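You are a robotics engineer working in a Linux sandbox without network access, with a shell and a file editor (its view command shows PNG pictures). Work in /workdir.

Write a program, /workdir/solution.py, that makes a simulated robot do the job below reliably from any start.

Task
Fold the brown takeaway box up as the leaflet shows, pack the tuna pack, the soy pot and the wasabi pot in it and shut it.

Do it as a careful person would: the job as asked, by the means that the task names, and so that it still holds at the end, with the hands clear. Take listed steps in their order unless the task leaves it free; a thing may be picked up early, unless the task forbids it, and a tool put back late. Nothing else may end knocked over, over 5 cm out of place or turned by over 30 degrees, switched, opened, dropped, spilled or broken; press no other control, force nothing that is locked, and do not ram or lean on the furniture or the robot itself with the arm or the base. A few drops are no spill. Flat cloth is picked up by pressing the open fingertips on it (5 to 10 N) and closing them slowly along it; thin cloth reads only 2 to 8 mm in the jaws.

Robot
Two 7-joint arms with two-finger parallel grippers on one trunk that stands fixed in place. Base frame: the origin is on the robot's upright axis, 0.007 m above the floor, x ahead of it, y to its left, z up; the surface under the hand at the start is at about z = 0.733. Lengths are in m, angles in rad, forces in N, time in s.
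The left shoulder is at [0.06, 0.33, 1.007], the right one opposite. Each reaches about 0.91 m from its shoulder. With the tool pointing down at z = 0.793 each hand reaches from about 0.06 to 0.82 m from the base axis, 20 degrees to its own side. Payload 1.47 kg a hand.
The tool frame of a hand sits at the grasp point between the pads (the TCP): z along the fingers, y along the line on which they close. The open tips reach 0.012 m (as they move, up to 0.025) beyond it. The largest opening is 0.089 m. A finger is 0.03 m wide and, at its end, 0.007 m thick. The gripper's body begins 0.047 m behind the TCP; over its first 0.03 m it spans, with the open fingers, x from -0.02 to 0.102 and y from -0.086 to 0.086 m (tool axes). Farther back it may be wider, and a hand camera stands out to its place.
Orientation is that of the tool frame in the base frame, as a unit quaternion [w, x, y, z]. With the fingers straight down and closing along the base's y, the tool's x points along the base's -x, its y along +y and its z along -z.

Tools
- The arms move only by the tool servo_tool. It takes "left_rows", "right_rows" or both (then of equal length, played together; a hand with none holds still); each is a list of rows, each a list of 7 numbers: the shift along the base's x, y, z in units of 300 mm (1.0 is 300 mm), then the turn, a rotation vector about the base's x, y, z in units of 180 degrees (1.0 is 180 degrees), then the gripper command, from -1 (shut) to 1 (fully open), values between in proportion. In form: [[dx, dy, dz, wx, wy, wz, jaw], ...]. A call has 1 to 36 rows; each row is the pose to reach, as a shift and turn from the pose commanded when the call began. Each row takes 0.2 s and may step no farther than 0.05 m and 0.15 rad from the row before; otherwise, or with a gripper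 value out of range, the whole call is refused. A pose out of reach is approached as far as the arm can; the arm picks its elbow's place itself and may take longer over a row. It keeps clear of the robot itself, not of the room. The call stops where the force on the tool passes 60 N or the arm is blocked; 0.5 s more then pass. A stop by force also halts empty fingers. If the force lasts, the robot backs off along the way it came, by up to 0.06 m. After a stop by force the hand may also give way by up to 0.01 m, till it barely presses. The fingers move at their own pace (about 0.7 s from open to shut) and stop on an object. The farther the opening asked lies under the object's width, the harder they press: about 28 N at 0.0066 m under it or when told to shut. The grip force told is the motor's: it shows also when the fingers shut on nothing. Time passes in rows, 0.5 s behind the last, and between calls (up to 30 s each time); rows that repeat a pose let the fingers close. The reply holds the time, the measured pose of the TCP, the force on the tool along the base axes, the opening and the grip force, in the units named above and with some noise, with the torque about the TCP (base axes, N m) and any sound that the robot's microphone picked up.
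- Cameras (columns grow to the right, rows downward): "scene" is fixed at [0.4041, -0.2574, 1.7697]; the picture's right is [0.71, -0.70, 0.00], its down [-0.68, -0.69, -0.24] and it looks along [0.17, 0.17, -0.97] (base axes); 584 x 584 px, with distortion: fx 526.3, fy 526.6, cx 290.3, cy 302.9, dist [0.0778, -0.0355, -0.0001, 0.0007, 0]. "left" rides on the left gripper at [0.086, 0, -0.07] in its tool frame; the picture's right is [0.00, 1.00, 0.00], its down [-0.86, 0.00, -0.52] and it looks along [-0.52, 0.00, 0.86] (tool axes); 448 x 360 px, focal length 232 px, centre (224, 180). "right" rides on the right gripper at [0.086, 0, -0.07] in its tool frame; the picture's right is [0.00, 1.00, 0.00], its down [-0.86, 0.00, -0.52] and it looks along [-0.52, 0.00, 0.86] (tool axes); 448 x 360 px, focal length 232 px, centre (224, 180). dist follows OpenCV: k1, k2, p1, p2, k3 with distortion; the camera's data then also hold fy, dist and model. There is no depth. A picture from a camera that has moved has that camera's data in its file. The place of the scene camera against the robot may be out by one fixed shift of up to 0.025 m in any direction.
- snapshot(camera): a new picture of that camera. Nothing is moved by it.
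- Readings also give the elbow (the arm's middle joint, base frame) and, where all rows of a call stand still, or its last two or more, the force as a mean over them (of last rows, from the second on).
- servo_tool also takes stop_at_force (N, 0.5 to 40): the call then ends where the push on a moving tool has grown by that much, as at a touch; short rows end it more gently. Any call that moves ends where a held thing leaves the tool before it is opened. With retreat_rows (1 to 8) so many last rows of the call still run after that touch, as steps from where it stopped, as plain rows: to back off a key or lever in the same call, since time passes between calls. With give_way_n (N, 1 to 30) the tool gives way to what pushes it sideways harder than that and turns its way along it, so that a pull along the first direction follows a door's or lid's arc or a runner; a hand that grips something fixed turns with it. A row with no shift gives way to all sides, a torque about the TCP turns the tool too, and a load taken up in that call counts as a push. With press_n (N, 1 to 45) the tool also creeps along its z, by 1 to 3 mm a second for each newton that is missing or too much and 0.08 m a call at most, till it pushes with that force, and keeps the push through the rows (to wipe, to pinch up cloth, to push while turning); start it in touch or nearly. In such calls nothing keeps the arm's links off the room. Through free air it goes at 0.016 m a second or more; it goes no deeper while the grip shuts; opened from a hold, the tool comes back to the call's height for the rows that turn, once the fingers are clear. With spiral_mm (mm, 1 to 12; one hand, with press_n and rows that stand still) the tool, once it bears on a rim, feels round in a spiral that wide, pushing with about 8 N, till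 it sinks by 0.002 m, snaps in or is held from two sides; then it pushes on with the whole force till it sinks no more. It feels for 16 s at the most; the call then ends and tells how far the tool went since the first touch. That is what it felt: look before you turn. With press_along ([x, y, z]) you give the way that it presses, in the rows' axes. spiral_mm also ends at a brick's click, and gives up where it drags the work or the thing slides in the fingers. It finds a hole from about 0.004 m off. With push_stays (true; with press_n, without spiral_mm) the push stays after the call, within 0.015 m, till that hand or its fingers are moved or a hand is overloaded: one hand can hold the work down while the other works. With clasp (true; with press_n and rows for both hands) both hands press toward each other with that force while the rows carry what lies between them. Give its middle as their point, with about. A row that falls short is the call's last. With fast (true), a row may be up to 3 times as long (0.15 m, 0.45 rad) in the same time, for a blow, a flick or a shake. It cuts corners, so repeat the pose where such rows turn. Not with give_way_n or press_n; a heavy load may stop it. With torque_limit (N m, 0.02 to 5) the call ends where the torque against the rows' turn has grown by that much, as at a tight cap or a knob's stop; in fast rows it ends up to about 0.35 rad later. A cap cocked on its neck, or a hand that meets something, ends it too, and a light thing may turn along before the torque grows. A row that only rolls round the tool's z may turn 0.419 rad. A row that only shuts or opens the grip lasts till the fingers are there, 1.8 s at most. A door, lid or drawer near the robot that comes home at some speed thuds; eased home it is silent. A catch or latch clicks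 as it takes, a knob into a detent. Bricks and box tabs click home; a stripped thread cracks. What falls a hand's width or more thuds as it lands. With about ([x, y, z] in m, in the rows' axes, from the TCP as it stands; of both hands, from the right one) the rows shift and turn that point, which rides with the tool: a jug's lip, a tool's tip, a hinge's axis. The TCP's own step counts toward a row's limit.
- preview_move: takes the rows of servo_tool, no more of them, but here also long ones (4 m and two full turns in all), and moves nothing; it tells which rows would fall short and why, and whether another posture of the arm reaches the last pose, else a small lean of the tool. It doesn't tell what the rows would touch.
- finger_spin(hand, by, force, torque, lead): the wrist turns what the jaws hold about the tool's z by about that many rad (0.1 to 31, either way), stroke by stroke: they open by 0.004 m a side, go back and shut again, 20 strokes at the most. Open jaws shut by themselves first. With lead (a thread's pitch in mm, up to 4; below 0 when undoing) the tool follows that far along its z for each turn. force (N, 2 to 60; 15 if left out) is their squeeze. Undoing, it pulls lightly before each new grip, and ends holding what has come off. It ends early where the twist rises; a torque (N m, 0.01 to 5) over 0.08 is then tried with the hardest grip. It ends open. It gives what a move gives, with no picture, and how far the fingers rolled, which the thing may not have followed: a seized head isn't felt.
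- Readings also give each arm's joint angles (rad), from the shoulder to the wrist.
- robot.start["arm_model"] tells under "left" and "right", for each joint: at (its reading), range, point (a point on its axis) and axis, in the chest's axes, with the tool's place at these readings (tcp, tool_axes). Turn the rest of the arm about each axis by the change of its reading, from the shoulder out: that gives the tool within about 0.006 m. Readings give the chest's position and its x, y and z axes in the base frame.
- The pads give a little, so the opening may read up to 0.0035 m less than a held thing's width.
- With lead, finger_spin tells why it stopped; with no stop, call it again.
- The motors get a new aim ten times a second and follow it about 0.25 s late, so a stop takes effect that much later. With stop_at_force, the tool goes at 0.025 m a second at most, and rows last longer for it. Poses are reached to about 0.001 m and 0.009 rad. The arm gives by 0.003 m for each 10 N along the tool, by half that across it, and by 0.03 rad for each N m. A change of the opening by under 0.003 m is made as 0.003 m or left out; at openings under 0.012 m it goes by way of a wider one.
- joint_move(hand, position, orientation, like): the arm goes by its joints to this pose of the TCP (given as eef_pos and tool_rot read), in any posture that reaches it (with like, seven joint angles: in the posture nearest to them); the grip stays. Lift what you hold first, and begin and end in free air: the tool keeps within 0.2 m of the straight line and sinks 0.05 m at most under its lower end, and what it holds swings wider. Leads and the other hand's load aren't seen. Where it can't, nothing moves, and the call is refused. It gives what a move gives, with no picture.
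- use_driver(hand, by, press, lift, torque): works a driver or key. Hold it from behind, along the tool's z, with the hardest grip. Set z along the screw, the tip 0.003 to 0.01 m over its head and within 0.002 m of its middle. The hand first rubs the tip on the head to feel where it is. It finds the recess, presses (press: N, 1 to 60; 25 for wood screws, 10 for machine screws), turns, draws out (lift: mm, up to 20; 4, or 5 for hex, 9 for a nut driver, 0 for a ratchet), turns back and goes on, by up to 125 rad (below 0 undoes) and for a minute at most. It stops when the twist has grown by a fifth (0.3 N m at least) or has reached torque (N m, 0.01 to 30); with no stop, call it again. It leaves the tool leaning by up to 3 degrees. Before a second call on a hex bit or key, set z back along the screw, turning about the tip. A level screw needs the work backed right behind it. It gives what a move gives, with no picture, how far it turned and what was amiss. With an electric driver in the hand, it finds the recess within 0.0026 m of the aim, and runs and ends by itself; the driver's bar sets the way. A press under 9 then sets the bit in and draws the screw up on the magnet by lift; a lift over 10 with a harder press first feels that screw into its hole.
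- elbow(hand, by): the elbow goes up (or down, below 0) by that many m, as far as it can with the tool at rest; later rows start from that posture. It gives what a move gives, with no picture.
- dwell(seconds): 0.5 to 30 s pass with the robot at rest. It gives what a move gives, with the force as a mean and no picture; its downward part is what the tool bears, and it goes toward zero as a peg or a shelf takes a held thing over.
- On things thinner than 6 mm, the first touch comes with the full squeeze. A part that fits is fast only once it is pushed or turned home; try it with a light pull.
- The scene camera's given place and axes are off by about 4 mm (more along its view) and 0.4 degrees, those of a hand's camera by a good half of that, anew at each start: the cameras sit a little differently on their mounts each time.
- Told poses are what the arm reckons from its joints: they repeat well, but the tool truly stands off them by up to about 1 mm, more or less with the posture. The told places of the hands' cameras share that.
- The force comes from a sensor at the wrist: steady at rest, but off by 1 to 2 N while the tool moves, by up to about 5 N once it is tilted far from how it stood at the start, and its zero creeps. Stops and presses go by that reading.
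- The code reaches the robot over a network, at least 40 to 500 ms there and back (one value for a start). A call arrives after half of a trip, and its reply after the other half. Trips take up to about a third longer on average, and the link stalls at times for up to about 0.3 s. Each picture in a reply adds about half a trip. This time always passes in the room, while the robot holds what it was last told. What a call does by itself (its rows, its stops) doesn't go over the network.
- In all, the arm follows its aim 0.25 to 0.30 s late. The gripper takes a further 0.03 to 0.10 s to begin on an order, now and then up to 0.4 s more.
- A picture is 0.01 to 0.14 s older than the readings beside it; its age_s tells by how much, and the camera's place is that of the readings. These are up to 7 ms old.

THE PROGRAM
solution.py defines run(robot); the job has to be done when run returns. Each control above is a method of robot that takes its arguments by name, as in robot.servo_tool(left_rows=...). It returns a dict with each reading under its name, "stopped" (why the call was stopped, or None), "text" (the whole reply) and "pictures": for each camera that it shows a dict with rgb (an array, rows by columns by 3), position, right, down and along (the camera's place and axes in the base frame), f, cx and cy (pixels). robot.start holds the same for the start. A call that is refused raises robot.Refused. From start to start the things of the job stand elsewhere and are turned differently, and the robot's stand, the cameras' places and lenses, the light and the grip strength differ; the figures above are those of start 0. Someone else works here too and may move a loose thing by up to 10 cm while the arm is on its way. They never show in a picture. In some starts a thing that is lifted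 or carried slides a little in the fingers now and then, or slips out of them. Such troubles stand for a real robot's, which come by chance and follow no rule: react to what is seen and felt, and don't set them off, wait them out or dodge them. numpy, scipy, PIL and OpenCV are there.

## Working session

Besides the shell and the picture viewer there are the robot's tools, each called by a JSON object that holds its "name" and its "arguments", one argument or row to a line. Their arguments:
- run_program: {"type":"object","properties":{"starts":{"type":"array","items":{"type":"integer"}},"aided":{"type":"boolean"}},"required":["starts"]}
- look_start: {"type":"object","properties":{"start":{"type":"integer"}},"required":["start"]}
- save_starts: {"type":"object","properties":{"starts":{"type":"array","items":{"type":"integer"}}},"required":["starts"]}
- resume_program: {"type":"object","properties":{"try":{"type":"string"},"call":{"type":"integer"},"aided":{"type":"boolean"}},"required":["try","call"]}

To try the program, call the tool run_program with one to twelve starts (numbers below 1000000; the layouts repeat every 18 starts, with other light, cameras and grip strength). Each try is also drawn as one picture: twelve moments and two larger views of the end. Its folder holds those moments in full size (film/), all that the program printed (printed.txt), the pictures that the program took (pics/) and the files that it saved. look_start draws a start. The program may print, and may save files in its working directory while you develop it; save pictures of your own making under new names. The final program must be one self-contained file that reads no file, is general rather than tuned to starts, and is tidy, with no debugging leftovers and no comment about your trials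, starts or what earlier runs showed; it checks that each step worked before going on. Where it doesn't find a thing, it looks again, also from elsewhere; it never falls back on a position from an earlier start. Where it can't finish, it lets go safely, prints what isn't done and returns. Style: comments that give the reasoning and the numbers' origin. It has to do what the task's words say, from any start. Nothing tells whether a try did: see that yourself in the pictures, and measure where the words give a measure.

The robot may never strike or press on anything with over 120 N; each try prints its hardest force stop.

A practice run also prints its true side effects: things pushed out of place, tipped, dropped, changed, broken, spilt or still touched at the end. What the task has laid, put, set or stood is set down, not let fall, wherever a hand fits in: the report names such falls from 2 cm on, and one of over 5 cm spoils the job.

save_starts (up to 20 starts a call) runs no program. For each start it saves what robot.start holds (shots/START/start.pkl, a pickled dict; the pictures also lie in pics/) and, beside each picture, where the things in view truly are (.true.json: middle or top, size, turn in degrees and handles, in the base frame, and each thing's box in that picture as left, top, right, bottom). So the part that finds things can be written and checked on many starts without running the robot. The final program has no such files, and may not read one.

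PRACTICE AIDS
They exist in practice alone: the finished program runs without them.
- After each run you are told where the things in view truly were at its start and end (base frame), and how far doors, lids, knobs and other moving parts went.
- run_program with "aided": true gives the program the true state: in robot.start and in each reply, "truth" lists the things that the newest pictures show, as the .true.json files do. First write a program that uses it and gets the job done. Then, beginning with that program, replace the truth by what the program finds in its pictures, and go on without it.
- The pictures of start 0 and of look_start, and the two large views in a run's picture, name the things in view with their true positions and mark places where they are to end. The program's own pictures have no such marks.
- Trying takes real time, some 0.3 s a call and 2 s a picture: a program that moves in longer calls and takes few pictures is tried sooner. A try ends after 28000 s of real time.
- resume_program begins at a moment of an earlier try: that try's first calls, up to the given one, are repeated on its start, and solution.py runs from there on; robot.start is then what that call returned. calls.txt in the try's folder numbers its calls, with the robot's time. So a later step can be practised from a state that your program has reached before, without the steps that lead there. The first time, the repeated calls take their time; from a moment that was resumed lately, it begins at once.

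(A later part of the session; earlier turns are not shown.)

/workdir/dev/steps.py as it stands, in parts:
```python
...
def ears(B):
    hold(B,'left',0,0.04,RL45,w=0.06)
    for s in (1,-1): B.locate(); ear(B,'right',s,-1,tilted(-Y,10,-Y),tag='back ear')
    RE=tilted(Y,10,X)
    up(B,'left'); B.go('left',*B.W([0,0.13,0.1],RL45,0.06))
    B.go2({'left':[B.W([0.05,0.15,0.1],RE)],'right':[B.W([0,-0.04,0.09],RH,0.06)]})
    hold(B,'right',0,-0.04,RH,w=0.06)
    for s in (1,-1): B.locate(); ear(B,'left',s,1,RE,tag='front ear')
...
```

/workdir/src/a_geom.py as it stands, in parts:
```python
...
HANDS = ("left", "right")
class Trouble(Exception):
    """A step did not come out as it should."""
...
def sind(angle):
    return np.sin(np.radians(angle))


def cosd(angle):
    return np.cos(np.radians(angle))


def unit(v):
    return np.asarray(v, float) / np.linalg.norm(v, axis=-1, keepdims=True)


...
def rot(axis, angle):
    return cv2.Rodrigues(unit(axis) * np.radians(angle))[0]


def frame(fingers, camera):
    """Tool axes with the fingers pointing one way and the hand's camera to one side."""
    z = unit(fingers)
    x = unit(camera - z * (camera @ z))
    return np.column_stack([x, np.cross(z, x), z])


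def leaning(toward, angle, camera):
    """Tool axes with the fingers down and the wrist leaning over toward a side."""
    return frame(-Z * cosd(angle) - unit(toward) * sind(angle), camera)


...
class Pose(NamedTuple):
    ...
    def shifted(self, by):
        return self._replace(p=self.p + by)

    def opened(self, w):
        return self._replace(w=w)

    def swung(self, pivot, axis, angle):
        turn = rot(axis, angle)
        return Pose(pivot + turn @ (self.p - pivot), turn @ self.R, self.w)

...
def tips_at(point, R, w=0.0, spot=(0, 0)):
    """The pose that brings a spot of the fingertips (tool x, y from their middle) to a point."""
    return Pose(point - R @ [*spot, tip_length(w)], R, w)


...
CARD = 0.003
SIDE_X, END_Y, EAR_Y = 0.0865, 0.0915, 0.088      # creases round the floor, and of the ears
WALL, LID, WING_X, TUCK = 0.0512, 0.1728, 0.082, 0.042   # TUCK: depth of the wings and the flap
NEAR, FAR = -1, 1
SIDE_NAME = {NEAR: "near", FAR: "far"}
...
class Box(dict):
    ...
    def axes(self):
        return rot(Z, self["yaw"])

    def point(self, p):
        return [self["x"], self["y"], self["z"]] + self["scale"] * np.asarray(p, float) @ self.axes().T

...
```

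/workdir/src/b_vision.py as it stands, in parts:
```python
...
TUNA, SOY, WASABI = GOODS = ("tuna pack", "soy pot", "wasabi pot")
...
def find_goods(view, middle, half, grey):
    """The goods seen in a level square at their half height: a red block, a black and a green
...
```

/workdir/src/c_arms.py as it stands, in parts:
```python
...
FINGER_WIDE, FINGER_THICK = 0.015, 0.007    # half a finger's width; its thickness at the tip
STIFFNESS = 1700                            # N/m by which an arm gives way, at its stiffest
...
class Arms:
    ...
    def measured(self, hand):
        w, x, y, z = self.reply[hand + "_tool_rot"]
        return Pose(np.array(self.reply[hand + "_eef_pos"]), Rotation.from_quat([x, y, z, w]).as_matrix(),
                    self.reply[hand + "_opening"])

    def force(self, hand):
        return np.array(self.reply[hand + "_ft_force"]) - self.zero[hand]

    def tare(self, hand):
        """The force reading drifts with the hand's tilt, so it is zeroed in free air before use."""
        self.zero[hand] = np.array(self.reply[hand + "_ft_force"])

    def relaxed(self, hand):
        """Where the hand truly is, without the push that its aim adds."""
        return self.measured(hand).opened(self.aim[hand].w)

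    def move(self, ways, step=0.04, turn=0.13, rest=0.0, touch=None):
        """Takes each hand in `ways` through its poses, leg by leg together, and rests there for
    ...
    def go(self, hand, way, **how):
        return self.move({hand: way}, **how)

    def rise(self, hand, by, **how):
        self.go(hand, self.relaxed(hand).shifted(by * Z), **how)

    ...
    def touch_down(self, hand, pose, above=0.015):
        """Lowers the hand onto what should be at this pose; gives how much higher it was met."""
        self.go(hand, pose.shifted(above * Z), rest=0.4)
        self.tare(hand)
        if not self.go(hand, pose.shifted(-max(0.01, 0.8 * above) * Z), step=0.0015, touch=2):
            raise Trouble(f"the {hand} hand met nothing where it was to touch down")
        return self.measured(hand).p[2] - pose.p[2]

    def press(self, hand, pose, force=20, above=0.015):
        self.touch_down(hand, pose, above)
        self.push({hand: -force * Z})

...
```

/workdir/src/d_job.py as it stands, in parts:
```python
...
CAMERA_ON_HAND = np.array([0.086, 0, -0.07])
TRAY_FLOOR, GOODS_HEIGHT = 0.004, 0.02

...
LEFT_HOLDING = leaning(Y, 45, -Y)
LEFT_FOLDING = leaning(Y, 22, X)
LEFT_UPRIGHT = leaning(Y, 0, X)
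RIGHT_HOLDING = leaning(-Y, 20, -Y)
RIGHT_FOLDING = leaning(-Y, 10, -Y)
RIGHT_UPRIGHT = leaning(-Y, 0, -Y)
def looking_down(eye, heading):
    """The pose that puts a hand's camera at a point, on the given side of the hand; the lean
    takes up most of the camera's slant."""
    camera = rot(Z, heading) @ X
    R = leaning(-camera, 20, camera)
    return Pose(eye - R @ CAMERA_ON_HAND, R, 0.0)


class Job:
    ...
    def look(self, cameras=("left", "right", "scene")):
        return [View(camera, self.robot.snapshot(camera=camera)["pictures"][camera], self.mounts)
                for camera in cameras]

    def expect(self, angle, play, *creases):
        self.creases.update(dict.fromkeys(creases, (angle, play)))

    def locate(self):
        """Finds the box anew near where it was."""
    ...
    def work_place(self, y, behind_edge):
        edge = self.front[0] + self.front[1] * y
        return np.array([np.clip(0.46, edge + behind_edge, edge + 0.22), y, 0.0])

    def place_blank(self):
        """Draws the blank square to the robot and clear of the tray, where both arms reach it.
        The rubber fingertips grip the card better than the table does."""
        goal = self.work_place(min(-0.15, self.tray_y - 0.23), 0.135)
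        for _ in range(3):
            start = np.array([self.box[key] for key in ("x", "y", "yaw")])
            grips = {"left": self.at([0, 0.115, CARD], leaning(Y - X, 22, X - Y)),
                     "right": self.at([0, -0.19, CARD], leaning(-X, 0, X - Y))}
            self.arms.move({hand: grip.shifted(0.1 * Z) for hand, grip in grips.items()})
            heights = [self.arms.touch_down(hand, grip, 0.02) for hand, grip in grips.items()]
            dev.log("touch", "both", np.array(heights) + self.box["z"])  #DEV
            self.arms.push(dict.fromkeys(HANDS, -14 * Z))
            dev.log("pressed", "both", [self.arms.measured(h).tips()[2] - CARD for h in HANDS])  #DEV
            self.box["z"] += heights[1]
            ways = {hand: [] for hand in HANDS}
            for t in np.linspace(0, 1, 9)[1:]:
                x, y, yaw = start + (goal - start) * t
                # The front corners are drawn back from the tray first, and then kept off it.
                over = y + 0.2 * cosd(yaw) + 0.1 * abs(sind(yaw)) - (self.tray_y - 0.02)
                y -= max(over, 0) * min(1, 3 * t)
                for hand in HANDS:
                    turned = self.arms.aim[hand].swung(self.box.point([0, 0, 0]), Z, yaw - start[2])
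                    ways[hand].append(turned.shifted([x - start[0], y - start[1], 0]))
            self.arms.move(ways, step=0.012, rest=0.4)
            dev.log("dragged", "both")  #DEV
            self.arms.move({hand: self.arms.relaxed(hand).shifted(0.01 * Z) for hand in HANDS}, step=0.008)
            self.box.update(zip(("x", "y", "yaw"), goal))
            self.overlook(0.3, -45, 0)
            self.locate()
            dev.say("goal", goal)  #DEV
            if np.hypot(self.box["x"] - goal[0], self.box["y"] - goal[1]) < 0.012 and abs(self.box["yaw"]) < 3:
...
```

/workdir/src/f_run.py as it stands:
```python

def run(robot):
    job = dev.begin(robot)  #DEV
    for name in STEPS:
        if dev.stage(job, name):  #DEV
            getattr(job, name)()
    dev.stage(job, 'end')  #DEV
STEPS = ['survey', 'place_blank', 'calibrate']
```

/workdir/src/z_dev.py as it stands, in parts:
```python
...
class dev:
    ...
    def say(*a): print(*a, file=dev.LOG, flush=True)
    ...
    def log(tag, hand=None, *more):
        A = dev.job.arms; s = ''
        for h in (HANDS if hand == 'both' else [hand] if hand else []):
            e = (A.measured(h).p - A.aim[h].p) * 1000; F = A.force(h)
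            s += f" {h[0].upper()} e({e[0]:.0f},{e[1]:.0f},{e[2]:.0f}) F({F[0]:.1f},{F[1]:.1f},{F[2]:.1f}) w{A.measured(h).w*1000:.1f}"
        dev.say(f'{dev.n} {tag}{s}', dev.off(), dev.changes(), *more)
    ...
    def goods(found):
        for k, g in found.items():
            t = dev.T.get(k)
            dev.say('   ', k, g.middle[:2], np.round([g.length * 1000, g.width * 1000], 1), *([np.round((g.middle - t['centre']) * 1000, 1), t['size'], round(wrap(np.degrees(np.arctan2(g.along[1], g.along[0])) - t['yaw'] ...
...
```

```bash
cd /workdir
python3 - <<'E'
import re
p='/workdir/src/d_job.py'; s=open(p).read()
a=s.index('    def place_blank'); b=s.index('            ways = {hand: [] for hand in HANDS}')
s=s[:a]+'''    def place_blank(self):
        """Slides the blank square to the robot and clear of the tray, where both arms reach it.
        A fingertip in each of two opposite notches cages it, however slippery it is."""
        goal = self.work_place(min(-0.15, self.tray_y - 0.23), 0.135)
        # For each hand: the notch, a spot on the card beside it, the way out of it, the tool's axes.
        notches = {"left": ([-0.0835, 0.1595, 0], [-0.09, 0.115, CARD], [-0.01, 0.01, 0], leaning(-X, 0, -Y)),
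                   "right": ([0.112, -0.16, 0], [0.11, -0.115, CARD], [0.014, -0.008, 0], leaning(-X, 14, -Y))}
        spots = {"left": (0, -FINGER_THICK), "right": (0, FINGER_THICK)}
        for _ in range(3):
            start = np.array([self.box[key] for key in ("x", "y", "yaw")])
            cards = {hand: self.at(card, R, 0, spots[hand]) for hand, (_, card, _, R) in notches.items()}
            self.arms.move({hand: card.shifted(0.05 * Z) for hand, card in cards.items()})
            heights = {hand: self.arms.touch_down(hand, card, 0.02) + TIP_GIVE for hand, card in cards.items()}
            dev.log("touch", "both", np.array(list(heights.values())) * 1000)  #DEV
            ways = {}
            for hand, (notch, _, out, R) in notches.items():
                seated = self.at(notch, R, 0, spots[hand]).shifted(heights[hand] * Z)
                beside = seated.shifted(self.way(out))
                ways[hand] = [cards[hand].shifted(0.012 * Z), beside.shifted(0.012 * Z), beside, beside, seated]
            self.arms.move(ways, step=0.007, rest=0.4)
            dev.log("caged", "both")  #DEV
            self.box["z"] += np.mean(list(heights.values()))
'''+s[b:]
s=s.replace('TRAY_FLOOR, GOODS','TIP_GIVE = 0.0007           # how far the fingertips give before a touch is felt\nTRAY_FLOOR, GOODS')
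open(p,'w').write(s)
E
cat > src/e_fold.py <<'E'
    # ---------------------------------------------------------------------------- folding

    def hold(self, hand, x, y, R, w=0.0, force=20):
        """Pins the card to the table with the lowest part of the fingertips."""
        spot = -np.sign(np.round(R[2, :2], 2)) * [0.011, w / 2 + FINGER_THICK]
        self.arms.press(hand, self.at([x, y, CARD], R, w, spot), force)

    def peel_blank(self):
        """Nothing gets under flat card. So the near side is pinned while a pad, pushing on the far
        edge, lifts the rest of the blank by friction: that creases the near side enough to leave
        its edge in the air."""
        arms, push = self.arms, 12
        pinning, pad = rot(Z, 30) @ LEFT_HOLDING, leaning(X, 3.5, -Y)
        edge = self.at([SIDE_X + WALL + 0.005, 0, 0], pad, 0.08, (0, -0.04))
        arms.move({"left": self.at([-0.108, 0, 0.1], pinning), "right": edge.shifted(0.07 * Z)})
        self.hold("left", -0.111, 0.006, pinning)
        arms.touch_down("right", edge, 0.006)
        across = self.way(X)
        arms.go("right", arms.aim["right"].shifted(-0.007 * across - 0.0005 * Z), step=0.004, rest=0.2)
        pinned = arms.aim["left"]
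        arms.push({"right": -push * across - 2 * Z, "left": 0.6 * push * across - 22 * Z})
        dev.log("peel push", "both")  #DEV
        radius = 2 * SIDE_X + WALL - (arms.measured("right").p - arms.aim["right"].p) @ across
        crease = arms.aim["right"].shifted(-radius * across)
        way = [arms.aim["right"].shifted(z * Z) for z in (0.002, 0.005, 0.01)]
        for angle in (15, 30, 44):
            arms.go("right", way + [crease.shifted(radius * raised(across, a)) for a in (angle - 7, angle)], step=0.015)
            way, felt = [], arms.force("right") @ raised(across, angle)
            dev.log(f"peel {angle}", "right")  #DEV
            if felt < 1:
                break
            radius -= (push - felt) / STIFFNESS
        arms.go("right", crease.shifted(radius * raised(across, angle)), rest=2)
        arms.go("right", [crease.shifted(radius * raised(across, angle * k)) for k in (0.8, 0.6, 0.4)], step=0.03)
        arms.move({"right": arms.aim["right"].shifted(0.025 * across), "left": pinned}, step=0.008, rest=0.2)
        arms.rise("left", 0.03, step=0.01)
        arms.move({"left": self.at([-0.1, 0.02, 0.08], pinning), "right": self.at([0.05, -0.2, 0.14], RIGHT_UPRIGHT)})
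        self.expect(12, 10, "near side")

    def bend(self, crease, outward, depth, camera, peak):
        """The right hand slips its shut fingers under a panel's raised edge and pushes the panel
        over to `peak` degrees. Gives whether the panel was felt there."""
        R = leaning(outward, 15, camera)
        spot = (0, -np.sign(R[:, 1] @ outward) * FINGER_THICK)
        floor = 0.0043      # the fingers' leading edge when their trailing one skims the table

        def at(out, z):
            return self.at([*crease, z] + outward * out, R, 0, spot)

        def pushing(angle):
            lever = depth - np.interp(angle, [40, 90], [0.0075, 0.013])
            return at(lever * cosd(angle) + CARD / 2 * sind(angle),
                      max(floor, lever * sind(angle) + CARD / 2 * (1 - cosd(angle))))

        arms = self.arms
        arms.go("right", [at(depth + 0.015, depth + 0.015), at(depth + 0.012, floor + 0.003)], rest=0.4)
        arms.tare("right")
        arms.go("right", [at(depth + 0.01, floor)] + [pushing(a) for a in range(0, 51, 10)], step=0.005)
        dev.log("bend 50", "right")  #DEV
        arms.go("right", [pushing(a) for a in np.linspace(60, peak, 10)], step=0.008, rest=0.4)
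        for _ in range(2):      # makes up for the arm's give; a crease takes its set in some seconds
            missing = np.clip(pushing(peak).p - arms.measured("right").p, -0.006, 0.006)
            arms.go("right", arms.aim["right"].shifted(missing), step=0.003, rest=2)
        felt = np.linalg.norm(arms.force("right"))
        dev.log("bend peak", "right")  #DEV
        arms.go("right", [pushing(a) for a in np.linspace(peak, 60, 5)] + [at(0.025, depth + 0.02)], step=0.015)
        dev.log("bend rest")  #DEV
        return felt > 1.2

    def fold_near_side(self):
        for _ in range(3):
            self.peel_blank()
            self.locate()
            self.arms.move({"left": self.at([0.04, 0, 0.05], LEFT_HOLDING, 0.03),
                            "right": self.at([-0.13, -0.16, 0.1], RIGHT_UPRIGHT)})
            self.hold("left", 0.04, 0.008, LEFT_HOLDING, 0.03)
            felt = self.bend((-SIDE_X, -0.02), -X, WALL, -Y, 156)
            self.arms.move({"left": [self.arms.relaxed("left").shifted(0.03 * Z), self.at([0.02, 0.05, 0.1], LEFT_HOLDING, 0.05)],
                            "right": [self.at([-0.12, -0.12, 0.1], RIGHT_UPRIGHT), self.at([0.08, -0.16, 0.12], RIGHT_UPRIGHT)]})
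            if felt:
                self.expect(88, 6, "near side")
                self.expect(-20, 15, "near front ear", "near back ear")
                return self.locate()
            self.locate()
        raise Trouble("the near side would not come up")

    def swing(self, hand, path, angle):
        """One hand has the near side in its jaws and swings the blank up along `path` against a
        panel that the other pins, which leaves that panel with its edge in the air."""
        arms, other = self.arms, HANDS[hand == "left"]
        if not 0.001 < arms.grip(hand, 0) < 0.006:
            raise Trouble("the jaws did not close on the near side")
        grip = arms.aim[hand]
        arms.go(hand, [path(grip, a) for a in np.linspace(0, angle, 10)], rest=2)
        dev.log("swing", "both")  #DEV
        arms.go(hand, [path(grip, a) for a in np.linspace(angle, 0.45 * angle, 4)])
        arms.move({hand: [path(grip, a) for a in np.linspace(0.45 * angle, 0, 5)],
                   other: [arms.relaxed(other).shifted(z * Z) for z in np.linspace(0, 0.035, 5)]})
        arms.grip(hand, 0.04)
        dev.log("swung")  #DEV

    def fold_far_side(self):
        arms = self.arms
        jaws = rot(Y, -15) @ leaning(Y, 30, -Y)
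        arms.go("left", self.at([-0.105, 0.055, 0.08], jaws, 0.05))
        arms.go("right", self.at([0.108, -0.05, 0.06], RIGHT_HOLDING))
        self.hold("right", 0.108, -0.05, RIGHT_HOLDING)
        arms.go("left", self.at([-0.093, 0.03, 0.025], jaws, 0.04))
        near, far, axis = self.box.point([-SIDE_X, 0, CARD / 2]), self.box.point([SIDE_X, 0, CARD / 2]), self.way(Y)

        def path(grip, angle):      # the hand turns less than the floor, to stay off the other one
            return grip.swung(near, axis, 0.4 * angle).shifted(far + rot(axis, angle) @ (near - far) - near)

        self.swing("left", path, 50)
        self.expect(20, 10, "far side")
        arms.move({"left": [self.at([-0.105, 0.055, 0.08], jaws, 0.04), self.at([-0.04, 0.02, 0.09], LEFT_HOLDING, 0.03)],
                   "right": self.at([0.14, -0.12, 0.11], RIGHT_UPRIGHT)})
        self.locate()
        self.hold("left", -0.04, 0.008, LEFT_HOLDING, 0.03)
        if not self.bend((SIDE_X, -0.02), X, WALL, -Y, 156):
            raise Trouble("the far side would not come up")
        self.expect(88, 6, "far side")
        self.expect(-20, 15, "far front ear", "far back ear")
        arms.rise("left", 0.03)

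    def fold_ear(self, hand, side, end, R, start, peak):
        """Sweeps an ear round its upright crease with shut fingers; gives whether it was felt."""
        half_x, half_y = np.abs(R[:2, :2]) @ [FINGER_WIDE, FINGER_THICK]

        def pushing(angle):     # the fingers' nearest corner lies on the ear, 42 mm from its crease
            x = 0.091 - 0.042 * sind(angle) + half_x * np.clip(2 * cosd(angle), -1, 1)
            y = EAR_Y + 0.042 * cosd(angle) + (half_y + CARD / 2) * np.clip(2 * sind(angle), 0, 1)
            return self.at([side * x, end * y, 0.03], R)

        self.arms.go(hand, [pushing(start).shifted(0.05 * Z), pushing(start)], rest=0.4)
        self.arms.tare(hand)
        self.arms.go(hand, [pushing(a) for a in np.linspace(start, peak, 16)], step=0.01, rest=4)
        felt = np.linalg.norm(self.arms.force(hand))
        dev.log("ear peak", hand)  #DEV
        self.arms.go(hand, [pushing(a) for a in np.linspace(peak, 70, 5)] + [pushing(70).shifted(0.05 * Z)], step=0.02)
        dev.log("ear rest")  #DEV
        self.expect(0.6 * peak, 8, f"{SIDE_NAME[side]} {'front' if end > 0 else 'back'} ear")
        return felt > 1.2

    def fold_back_ears(self):
        self.hold("left", 0, 0.048, LEFT_HOLDING, 0.06)
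        self.arms.go("right", self.at([0.13, -0.2, 0.12], RIGHT_FOLDING))
        for side in (FAR, NEAR):
            self.locate()
            if not self.fold_ear("right", side, -1, RIGHT_FOLDING, -45, 140):
                raise Trouble("a back ear would not fold")

    def fold_front_ears(self):
        arms = self.arms
        arms.rise("left", 0.04)
        arms.go("left", self.at([0, 0.13, 0.1], LEFT_HOLDING, 0.06))
        arms.move({"left": self.at([0.05, 0.17, 0.1], LEFT_FOLDING), "right": self.at([0, -0.04, 0.09], RIGHT_HOLDING, 0.06)})
        self.hold("right", 0, -0.05, RIGHT_HOLDING, 0.06)
        for side in (FAR, NEAR):
            self.locate()
            if not self.fold_ear("left", side, 1, LEFT_FOLDING, -45, 140):
                raise Trouble("a front ear would not fold")

    def crease_front(self):
        arms = self.arms
        arms.rise("right", 0.04)
        arms.move({"left": self.at([-0.02, 0.15, 0.1], LEFT_HOLDING),
                   "right": [self.at([x, -0.07, 0.09], RIGHT_HOLDING, 0.05) for x in (0, -0.09)]})
        self.locate()
        self.hold("left", -0.02, 0.143, LEFT_HOLDING)
        arms.go("right", self.at([-SIDE_X, -0.05, 0.025], RIGHT_HOLDING, 0.05))
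        crease, axis = self.box.point([0, END_Y, CARD / 2]), self.way(-X)
        self.swing("right", lambda grip, angle: grip.swung(crease, axis, angle), 38)
        self.expect(12, 6, "front")
        arms.move({"left": self.at([0, 0.2, 0.12], LEFT_FOLDING),
                   "right": [self.at([-0.09, -0.07, 0.09], RIGHT_HOLDING, 0.05), self.at([0, -0.04, 0.09], RIGHT_HOLDING, 0.06)]})
        self.hold("right", 0, -0.05, RIGHT_HOLDING, 0.06)
        self.locate()

    def raise_front(self):
        """Lifts the front wall and folds its upper part in over the ears."""
        R = leaning(Y, 15, X)

        def at(out, z):
            return self.at([0, END_Y + out, z], R, 0, (0, FINGER_THICK))

        def pushing(angle):
            lever = np.interp(angle, [20, 60], [0.1, 0.092])
            return at(lever * cosd(angle) + CARD / 2 * sind(angle),
                      max(0.005, lever * sind(angle) + CARD / 2 * (1 - cosd(angle))))

        arms = self.arms
        arms.go("left", [at(0.12, 0.1), at(0.12, 0.008)])
        arms.go("left", [pushing(a) for a in range(0, 91, 10)], step=0.008)
        dev.log("front 90", "left")  #DEV
        over = [at(-0.044 * sind(a) + CARD / 2 * cosd(a), 0.0535 + 0.04 * cosd(a)) for a in (23, 35, 53, 65)]
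        # Pressed down close behind the wall's top, the first of its two creases takes a set too.
        flat = [at(-0.03, 0.064), at(-0.022, 0.058), at(-0.021, 0.053), at(-0.021, 0.045)]
        arms.go("left", over, step=0.005)
        dev.log("over", "left")  #DEV
        arms.go("left", flat, step=0.004, rest=4)
        dev.log("flat", "left")  #DEV
        arms.go("left", [at(-0.025, 0.07), at(0, 0.09), at(0.07, 0.09)], step=0.015)
        dev.log("rest")  #DEV

    def lock_front(self):
        """The open jaws roll the inner wall down over the ears and squeeze it home."""
        def outer_pad(out, z, lean, w):
            return self.at([0, END_Y + CARD / 2 + out, z], leaning(Y, lean, X), w, (0, -w / 2))

        arms = self.arms
        arms.go("left", [outer_pad(0.1, 0.07, 52, 0.055), outer_pad(0.085, 0.04, 52, 0.055)])
        roll = [(0.03, 0.04, 52, 0.055), (0.002, 0.04, 52, 0.055), (0.001, 0.04, 25, 0.05),
                (0.001, 0.038, 0, 0.045), (0.001, 0.025, 0, 0.037), (0.001, 0.013, 0, 0.028)]
        arms.go("left", [outer_pad(*pose) for pose in roll], step=0.008, turn=0.1)
        dev.log("roll", "left")  #DEV
        for out, w in ((0, 0.02), (0, 0.014), (-0.005, 0)):
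            arms.go("left", outer_pad(out, 0.013, 0, w), rest=0.4)
            dev.log("squeeze", "left")  #DEV
        for lean in (5, 10, 15, 0, -8, 0):
            arms.go("left", outer_pad(-0.008 if lean > 0 else -0.005, 0.012, lean, 0), turn=0.05, rest=0.4)
            dev.log(f"rock {lean}", "left")  #DEV
        arms.grip("left", 0.03)
        arms.rise("left", 0.07)
        arms.press("left", self.at([0, 0.087, RIM], LEFT_UPRIGHT), 28, 0.012)
        dev.log("seat", "left")  #DEV
        arms.rise("left", 0.03)
        self.expect(90, 1, "front", "near side", "far side", "near front ear", "far front ear")
        self.expect(93, 3, "top")
        self.expect(87, 3, "inner")

    def grip_front(self):
        self.arms.go("left", [self.at([0, 0.088, z], LEFT_UPRIGHT, 0.04) for z in (0.08, 0.014)])
        if not 0.006 < self.arms.grip("left", 0) < 0.013:
            raise Trouble("the jaws did not close on the front wall")

    def bring_box_near(self):
        """With the front wall up there is room to draw the box to where the left hand reaches its lid."""
        arms = self.arms
        self.grip_front()
        arms.rise("right", 0.03)
        arms.go("right", [self.at([0, -0.05, 0.09], RIGHT_HOLDING, 0.06), self.at([0, -0.2, 0.14], RIGHT_FOLDING)])
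        goal = self.work_place(min(-0.14, self.tray_y - 0.125), 0.11)
        middle = self.box.point([0, 0, 0])
        grip = arms.aim["left"].swung(middle, Z, -self.box["yaw"]).shifted((goal - middle) * [1, 1, 0])
        arms.move({"left": grip, "right": arms.aim["right"].shifted((goal - middle) * [1, 1, 0])}, step=0.012, rest=0.4)
        self.box.update(zip(("x", "y", "yaw"), goal))
        self.locate()

    def crease_lid(self):
        arms = self.arms
        for side in (FAR, NEAR):
            self.fold_ear("right", side, -1, RIGHT_FOLDING, 55, 150)
        arms.rise("right", 0.1)
        across, grip, tip = self.way(X), arms.aim["left"], 35
        foot, hinge = self.box.point([0, END_Y + CARD / 2, 0]), np.array([0, -END_Y, CARD / 2])

        def tipped(pose, angle=tip):
            return pose.swung(foot, -across, angle)

        def on_lid(x, out, rise, w, slant=0):
            along = raised(-Y, rise)
            return self.at(hinge + x * X + out * along, frame(-along * cosd(slant) - X * sind(slant), X), w)

        arms.go("right", tipped(on_lid(0.11, 0.31, -2, 0.07)))
        arms.go("left", [tipped(grip, a) for a in np.linspace(0, tip, 6)])
        for side, slant, peak in ((FAR, 0, 60), (NEAR, -20, 95)):
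            arms.go("right", [tipped(on_lid(side * 0.108, out, -2, 0.07, slant)) for out in (0.29, 0.186)], step=0.03)
            if not 0.001 < arms.grip("right", 0) < 0.006:
                raise Trouble("the jaws did not close on a wing")
            dev.log("wing pinch", "right")  #DEV
            wing, along = on_lid(side * 0.108, 0.186, -2, 0, slant), self.way(raised(-Y, -2))
            crease = self.box.point(hinge + side * WING_X * X)
            twist = [tipped(wing.swung(crease, side * along, a)) for a in np.linspace(0, peak, 9)]
            arms.go("right", twist, rest=2)
            dev.log("wing twist", "right")  #DEV
            arms.go("right", twist[:3:-1])
            arms.grip("right", 0.03)
            arms.go("right", arms.aim["right"].shifted(0.105 * self.way(raised(-Y, tip - 2))))
        arms.go("right", [tipped(on_lid(0, out, -2, 0.07)) for out in (0.29, 0.235)], step=0.03)
        if not 0.001 < arms.grip("right", 0) < 0.006:
            raise Trouble("the jaws did not close on the flap")

        def on_flap(rise, fold):
            crease = self.box.point(hinge + (WALL + LID) * raised(-Y, rise))
            return on_lid(0, 0.235, rise, 0).swung(crease, -across, fold)

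        angles = np.linspace(tip, 0, 8)
        arms.move({"left": [tipped(grip, a) for a in angles],
                   "right": [tipped(on_flap(tip - a, -4), a) for a in angles]}, step=0.02)
        arms.go("right", [on_flap(a, -4) for a in np.linspace(tip, 93, 8)], step=0.03, rest=4)
        dev.log("back up", "right")  #DEV
        arms.go("right", [on_flap(a, 0) for a in np.linspace(93, 25, 8)], step=0.03)
        twist = [on_flap(25, a) for a in np.linspace(0, 60, 7)]
        arms.go("right", twist, step=0.025, rest=2)
        arms.go("right", twist[:2:-1])
        arms.grip("right", 0.05)
        arms.go("right", arms.aim["right"].shifted(-0.06 * arms.aim["right"].R[:, 2]))
        arms.grip("left", 0.04)
        arms.move({"left": self.at([0, 0.1, 0.14], LEFT_UPRIGHT, 0.04), "right": self.at([0.1, -0.36, 0.22], RIGHT_UPRIGHT)})
        dev.log("lid creased")  #DEV
        self.expect(25, 10, "back")
        self.expect(-2, 3, "lid")
        self.expect(30, 8, "far wing", "flap")
        self.expect(51, 8, "near wing")
        self.locate()

    def fold_wing_and_flap(self):
        arms = self.arms
        arms.go("left", [self.at([0, -0.05, 0.14], LEFT_HOLDING), self.at([-0.02, -0.19, 0.11], LEFT_HOLDING)])
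        self.hold("left", -0.02, -0.182, LEFT_HOLDING)
        dev.log("lid held", "left")  #DEV
        if not self.bend((WING_X, -0.255), X, TUCK, -Y, 163):
            raise Trouble("the far wing would not fold")
        arms.go("right", self.at([0.1, -0.38, 0.09], RIGHT_UPRIGHT))
        if not self.bend((0, -(END_Y + WALL + LID)), -Y, TUCK, X, 163):
            raise Trouble("the flap would not fold")
        arms.go("right", arms.aim["right"].shifted(0.15 * Z - 0.05 * self.way(Y)))
        arms.rise("left", 0.15, step=0.02)
        arms.go("left", self.at([0, 0.1, 0.18], LEFT_HOLDING))
        self.expect(96, 6, "far wing", "flap")
        self.locate()

E
cat > src/f_pack.py <<'E'
    # ---------------------------------------------------------------------------- packing

    def see_goods(self, middle, half):
        level = self.box["z"] + TRAY_FLOOR + GOODS_HEIGHT / 2
        found = find_goods(self.look(["left"])[0], np.array([*middle[:2], level]), half, self.grey["left"])
        dev.goods(found)  #DEV
        return found

    def pack(self, name, spot):
        arms = self.arms
        eye = self.goods[name].middle + 0.24 * Z
        arms.go("left", looking_down(eye, -90), rest=0.4)
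        thing = self.see_goods(eye, 0.2)[name]
        camera = thing.along if name == TUNA else -Y
        if name == SOY:
            camera = np.cross(Z, self.goods[WASABI].middle - thing.middle)
        camera = camera * np.sign(camera @ [0.3, -1, 0])
        wide = thing.width + 0.016
        grip = tips_at(thing.middle - 0.005 * Z, frame(-Z, camera), wide)
        arms.go("left", grip.shifted(0.05 * Z), rest=0.4)
        self.see_goods(thing.middle, 0.1)
        arms.go("left", grip, step=0.015)
        width = arms.grip("left", thing.width - 0.008)
        dev.log("grip", "left", arms.reply["left_finger_force"])  #DEV
        down = self.at([*spot, CARD + GOODS_HEIGHT / 2 - 0.005], frame(-Z, -Y), wide).opened(arms.aim["left"].w)
        arms.go("left", [arms.aim["left"].shifted(0.075 * Z), down.shifted(0.075 * Z)], step=0.025)
        dev.log("carried", "left", dev.T[name])  #DEV
        dev.say(arms.touch_down("left", down, 0.008))
        arms.grip("left", width + 0.009)
        dev.log("set", "left", dev.T[name])  #DEV
        arms.rise("left", 0.1, step=0.02)

    def pack_all(self):
        for name, spot in ((TUNA, (-0.032, -0.003)), (SOY, (0.034, -0.033)), (WASABI, (0.034, 0.027))):
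            self.pack(name, spot)
        self.arms.go("left", looking_down(self.box.point([0, 0, 0.25]), -90), rest=0.4)
        self.see_goods(self.box.point([0, 0, 0]), 0.15)
        self.locate()

    # --------------------------------------------------------------------------- shutting

    def tuck_wing(self):
        arms, w = self.arms, 0.068
        arms.go("left", self.at([0, 0.088, 0.14], leaning(Y, 35, X)))
        arms.press("left", self.at([0, 0.088, RIM], leaning(Y, 35, X), 0, (0, -FINGER_THICK)), 25, 0.011)

        def under(y, z):
            return self.at([-0.078, y, z], leaning(-Y, 30, -Y), w, (-0.014, 0))

        def tucking(angle, part):
            along, outside = raised(-Y, angle), raised(-Y, angle - 90)
            jaws = X * cosd(30 * part) + outside * sind(30 * part)
            fingers = raised(Y, -60)
            fingers = unit(fingers - jaws * (fingers @ jaws))
            R = frame(fingers, np.cross(fingers, jaws))
            on_lid = CARD / 2 - w / 2 * jaws @ outside + 0.014 * abs(R[:, 0] @ outside)
            on_wing = -0.112 + 0.041 * part + w / 2 * jaws[0] - 0.014 * abs(R[0, 0])
            out = np.interp(angle, [90, 130], [0.15, 0.13])
            return self.at([on_wing, -END_Y, WALL + CARD / 2] + out * along + on_lid * outside, R, w)

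        lift = [under(-END_Y - CARD / 2 - 0.208 * cosd(a), CARD / 2 + 0.208 * sind(a)) for a in np.linspace(15, 90, 10)]
        arms.go("right", [under(-0.36, 0.2), under(-0.34, 0.06)] + lift, step=0.025)
        arms.tare("right")
        for angle, part in ((100, 0), (102, 0.5), (104, 1), (115, 1), (125, 1), (135, 1), (145, 1), (155, 1)):
            arms.go("right", tucking(angle, part), step=0.012)
            dev.log(f"tuck {angle}", "right")  #DEV
            if np.linalg.norm(arms.force("right")) > 15:
                raise Trouble("a wing did not go in")
        free = arms.aim["right"].shifted(self.way([-0.015, 0, 0.002]))
        arms.go("right", free, step=0.005)
        arms.go("right", [free.shifted(self.way([0, -0.04, 0.06])), free.shifted(self.way([0, -0.04, 0.11]))], step=0.02)
        arms.move({"left": [arms.relaxed("left").shifted(0.006 * Z), self.at([0, 0.2, 0.1], leaning(Y, 35, X))],
                   "right": [arms.aim["right"], self.at([0, 0.02, 0.2], RIGHT_HOLDING)]})
        dev.log("tucked")  #DEV
        self.expect(89, 3, "back", "near wing")
        self.expect(62, 8, "lid")
        self.locate()

    def press_lid(self):
        arms = self.arms
        for angle in (60, 75, 85, 90.5):
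            arms.go("right", self.at([0, -END_Y + 0.14 * sind(angle), RIM + 0.14 * cosd(angle)], RIGHT_HOLDING, 0,
                                     (0.012 * np.sign(angle - 70), 0)), step=0.01)
            dev.log(f"lid {angle}", "right")  #DEV
        arms.rise("right", 0.15, step=0.015, rest=1)
        self.expect(90, 8, "lid")
        self.locate()

E
python3 - <<'E'
p='/workdir/src/a_geom.py'; s=open(p).read()
s=s.replace('''def frame(fingers''','''def raised(direction, angle):
    """A level direction turned upward."""
    return direction * cosd(angle) + Z * sind(angle)


def frame(fingers''')
s=s.replace("NEAR, FAR = -1, 1","RIM = WALL + CARD\nNEAR, FAR = -1, 1")
open(p,'w').write(s)
E
git init -q . 2>/dev/null; mv src/f_run.py src/g_run.py; sed -i "s/^STEPS = .*/STEPS = 'survey place_blank calibrate fold_near_side fold_far_side fold_back_ears fold_front_ears crease_front raise_front lock_front bring_box_near crease_lid fold_wing_and_flap pack_all tuck_wing press_lid'.split()/" src/g_run.py
python3 - <<'E'
p='/workdir/src/g_run.py'; s=open(p).read()
s=s.replace("            getattr(job, name)()","""            try:
                getattr(job, name)()
            except Trouble as e:
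                dev.log("TROUBLE " + str(e), "both"); job.look(); break""")
open(p,'w').write(s)
E
./mk
```

```text
(no output)
```

{"name": "run_program", "arguments": {
  "starts": [64],
  "aided": true
}}

```text
start 64: the program ran to its end; ended at 90 s after 45 calls; force stops 0; side effects: none; picture: runs/046_start64/film.png
truly, at the start (base frame, m): brown takeaway box middle [0.492, -0.196, 0.746], turned -180.0 degrees; tuna pack middle [0.492, 0.07, 0.759], turned 14.0 degrees; brown takeaway box inside top [0.492, -0.198, 0.747], turned -180.0 degrees; soy pot middle [0.476, 0.136, 0.759], turned 14.0 degrees; wasabi pot middle [0.459, 0.204, 0.759], turned 14.0 degrees; brown takeaway box back wall middle [0.493, -0.314, 0.746], turned to 0.0 degrees (shut 90.0, open 0.0); brown takeaway box left back ear middle [0.605, -0.313, 0.746], turned to 0.1 degrees (shut 90.0, open 0.0); brown takeaway box right back ear middle [0.381, -0.313, 0.746], turned to 0.1 degrees (shut 90.0, open 0.0); brown takeaway box left side middle [0.605, -0.196, 0.746], turned to 0.0 degrees (shut 90.0, open 0.0); brown takeaway box right side middle [0.38, -0.196, 0.746], turned to 0.0 degrees (shut 90.0, open 0.0); brown takeaway box lid middle [0.493, -0.426, 0.746], turned to -0.0 degrees (shut 90.0, open 0.0); grinder nut middle [0.461, 0.352, 0.902], turned -87.0 degrees; brown takeaway box left lid wing middle [0.595, -0.429, 0.746], turned to 0.0 degrees (shut 90.0, open 0.0); brown takeaway box right lid wing middle [0.391, -0.429, 0.746], turned to 0.0 degrees (shut 90.0, open 0.0); grinder head middle [0.461, 0.352, 0.873], turned -87.0 degrees; brown takeaway box front wall middle [0.492, -0.079, 0.746], turned to 0.1 degrees (shut 90.0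, open 0.0)
truly, at the end (base frame, m): brown takeaway box middle [0.483, -0.23, 0.746], turned -172.0 degrees; tuna pack middle [0.492, 0.07, 0.759], turned 14.0 degrees; brown takeaway box inside top [0.483, -0.232, 0.747], turned -172.0 degrees; soy pot middle [0.476, 0.136, 0.759], turned 14.0 degrees; wasabi pot middle [0.459, 0.204, 0.759], turned 14.0 degrees; brown takeaway box right lid wing middle [0.416, -0.475, 0.746], turned to 0.0 degrees (shut 90.0, open 0.0); brown takeaway box inner wall middle [0.457, -0.057, 0.746], turned to 0.0 degrees (shut 90.0, open 0.0); brown takeaway box wall top middle [0.462, -0.086, 0.746], turned to 0.0 degrees (shut 90.0, open 0.0); brown takeaway box front wall middle [0.466, -0.114, 0.746], turned to -0.0 degrees (shut 90.0, open 0.0); brown takeaway box right front ear middle [0.355, -0.13, 0.746], turned to 0.5 degrees (shut 90.0, open 0.0); brown takeaway box lid middle [0.516, -0.457, 0.746], turned to 0.0 degrees (shut 90.0, open 0.0); brown takeaway box right back ear middle [0.389, -0.362, 0.746], turned to 0.0 degrees (shut 90.0, open 0.0); brown takeaway box lid flap middle [0.532, -0.563, 0.746], turned to 0.0 degrees (shut 90.0, open 0.0); brown takeaway box left front ear middle [0.577, -0.098, 0.746], turned to 0.0 degrees (shut 90.0, open 0.0); brown takeaway box back wall middle [0.5, -0.346, 0.746], turned to -0.0 degrees (shut 90.0, open 0.0); brown takeaway box right side middle [0.372, -0.246, 0.746], turned to 0.0 degrees (shut 90.0, open 0.0)
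truly, parts that move: brown takeaway box back wall turns from 90 (shut) to 0 (open) degrees: 0 at the start, 0 to 0 on the way, -0 at the end; brown takeaway box left back ear turns from 90 (shut) to 0 (open) degrees: 0.1 at the start, -0 to 0.7 on the way, 0.7 at the end; brown takeaway box right back ear turns from 90 (shut) to 0 (open) degrees: 0.1 at the start, 0 to 0.1 on the way, 0 at the end; brown takeaway box left side turns from 90 (shut) to 0 (open) degrees: 0 at the start, 0 to 0 on the way, -0 at the end; brown takeaway box right side turns from 90 (shut) to 0 (open) degrees: 0 at the start, 0 to 0 on the way, 0 at the end; brown takeaway box lid turns from 90 (shut) to 0 (open) degrees: -0 at the start, -0 to -0 on the way, 0 at the end; brown takeaway box left lid wing turns from 90 (shut) to 0 (open) degrees: 0 at the start, 0 to 0 on the way, 0 at the end; brown takeaway box right lid wing turns from 90 (shut) to 0 (open) degrees: 0 at the start, 0 to 0 on the way, 0 at the end
```

```bash
cd /workdir && ./L . 230
```

```text
runs/046_start64
== survey call 0 t 0.0 box(-58.0,-96.0,4.5,0.0) 
6  LOC (0.492,-0.197,0.4) box(-0.3,1.0,0.1,-0.4) l101/135 r298/303
    tuna pack [0.4903 0.0706] [99.7 44.3] [-1.7  0.6 -0.6] [0.101, 0.048, 0.021] 1.2
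    wasabi pot [0.456 0.206] [42. 40.] [-3.   2.  -0.6] [0.045, 0.045, 0.021] 
    soy pot [0.4755 0.1368] [41.1 39.1] [-0.5  0.8 -0.6] [0.045, 0.045, 0.021] 
front (np.float64(0.2560000000000001), np.float64(-0.05999999999999972)) tray -0.0035729118333401484
== place_blank call 6 t 9.2 box(-0.3,1.0,0.1,-0.4) 
11 touch L e(0,0,0) F(0.1,0.0,0.0) w0.0 R e(0,0,0) F(-0.1,-0.3,0.3) w0.0 box(-0.3,1.0,0.1,-0.4)  [-0.7012 -0.5592]
12 caged L e(-1,1,-1) F(-1.8,2.6,0.4) w0.0 R e(1,-2,2) F(0.3,-2.9,2.3) w0.0 box(0.7,-2.0,0.1,0.6) 
13 dragged L e(-0,-0,1) F(-0.2,2.0,-0.1) w0.0 R e(0,0,2) F(0.9,0.3,3.6) w0.0 box(-8.5,-29.0,0.7,5.6) 
18  LOC (0.483,-0.223,6.5) box(0.3,-2.7,0.7,-0.5) l135/140 r67/98 s39/72 +-(0.2,0.3,0.06)
goal [ 0.46   -0.2336  0.    ]
23 touch L e(0,0,0) F(-0.2,0.0,0.1) w0.0 R e(0,0,0) F(-0.2,-0.2,0.7) w0.0 box(0.3,-2.7,0.7,-0.5)  [0.029 0.171]
24 caged L e(-2,2,-1) F(-3.3,3.7,1.8) w0.0 R e(0,-2,2) F(0.6,-2.1,2.7) w0.0 box(-1.6,-1.5,0.7,0.5) 
25 dragged L e(-0,-1,0) F(0.0,0.2,-0.1) w0.0 R e(0,0,2) F(1.0,0.6,3.1) w0.0 box(-1.0,-5.6,0.6,1.5) 
30  LOC (0.482,-0.226,7.6) box(0.4,-2.8,0.6,0.4) l129/137 r77/105 s39/74 +-(0.2,0.3,0.06)
goal [ 0.46   -0.2336  0.    ]
35 touch L e(0,-0,0) F(0.0,0.0,0.3) w0.0 R e(0,0,0) F(0.1,0.0,0.6) w0.0 box(0.4,-2.8,0.6,0.4)  [-0.171  0.171]
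36 caged L e(-1,2,-1) F(-2.4,2.4,0.8) w0.0 R e(0,-2,2) F(0.2,-1.8,2.8) w0.0 box(-0.4,-1.7,0.6,0.4) 
37 dragged L e(-0,0,1) F(0.5,-0.4,2.1) w0.0 R e(-0,1,2) F(0.8,0.4,3.0) w0.0 box(0.3,-3.8,0.6,0.4) 
42  LOC (0.482,-0.227,8.4) box(0.2,-3.3,0.6,-0.4) l135/138 r73/91 s39/87 +-(0.2,0.3,0.06)
goal [ 0.46   -0.2336  0.    ]
42 TROUBLE the blank would not slide to the work place L e(-0,0,0) F(0.0,0.1,0.3) w0.0 R e(-1,0,-0) F(0.2,0.1,0.1) w0.0 box(0.2,-3.3,0.6,-0.4) 
== end call 45 t 88.6 box(0.2,-3.3,0.6,-0.4) 
```

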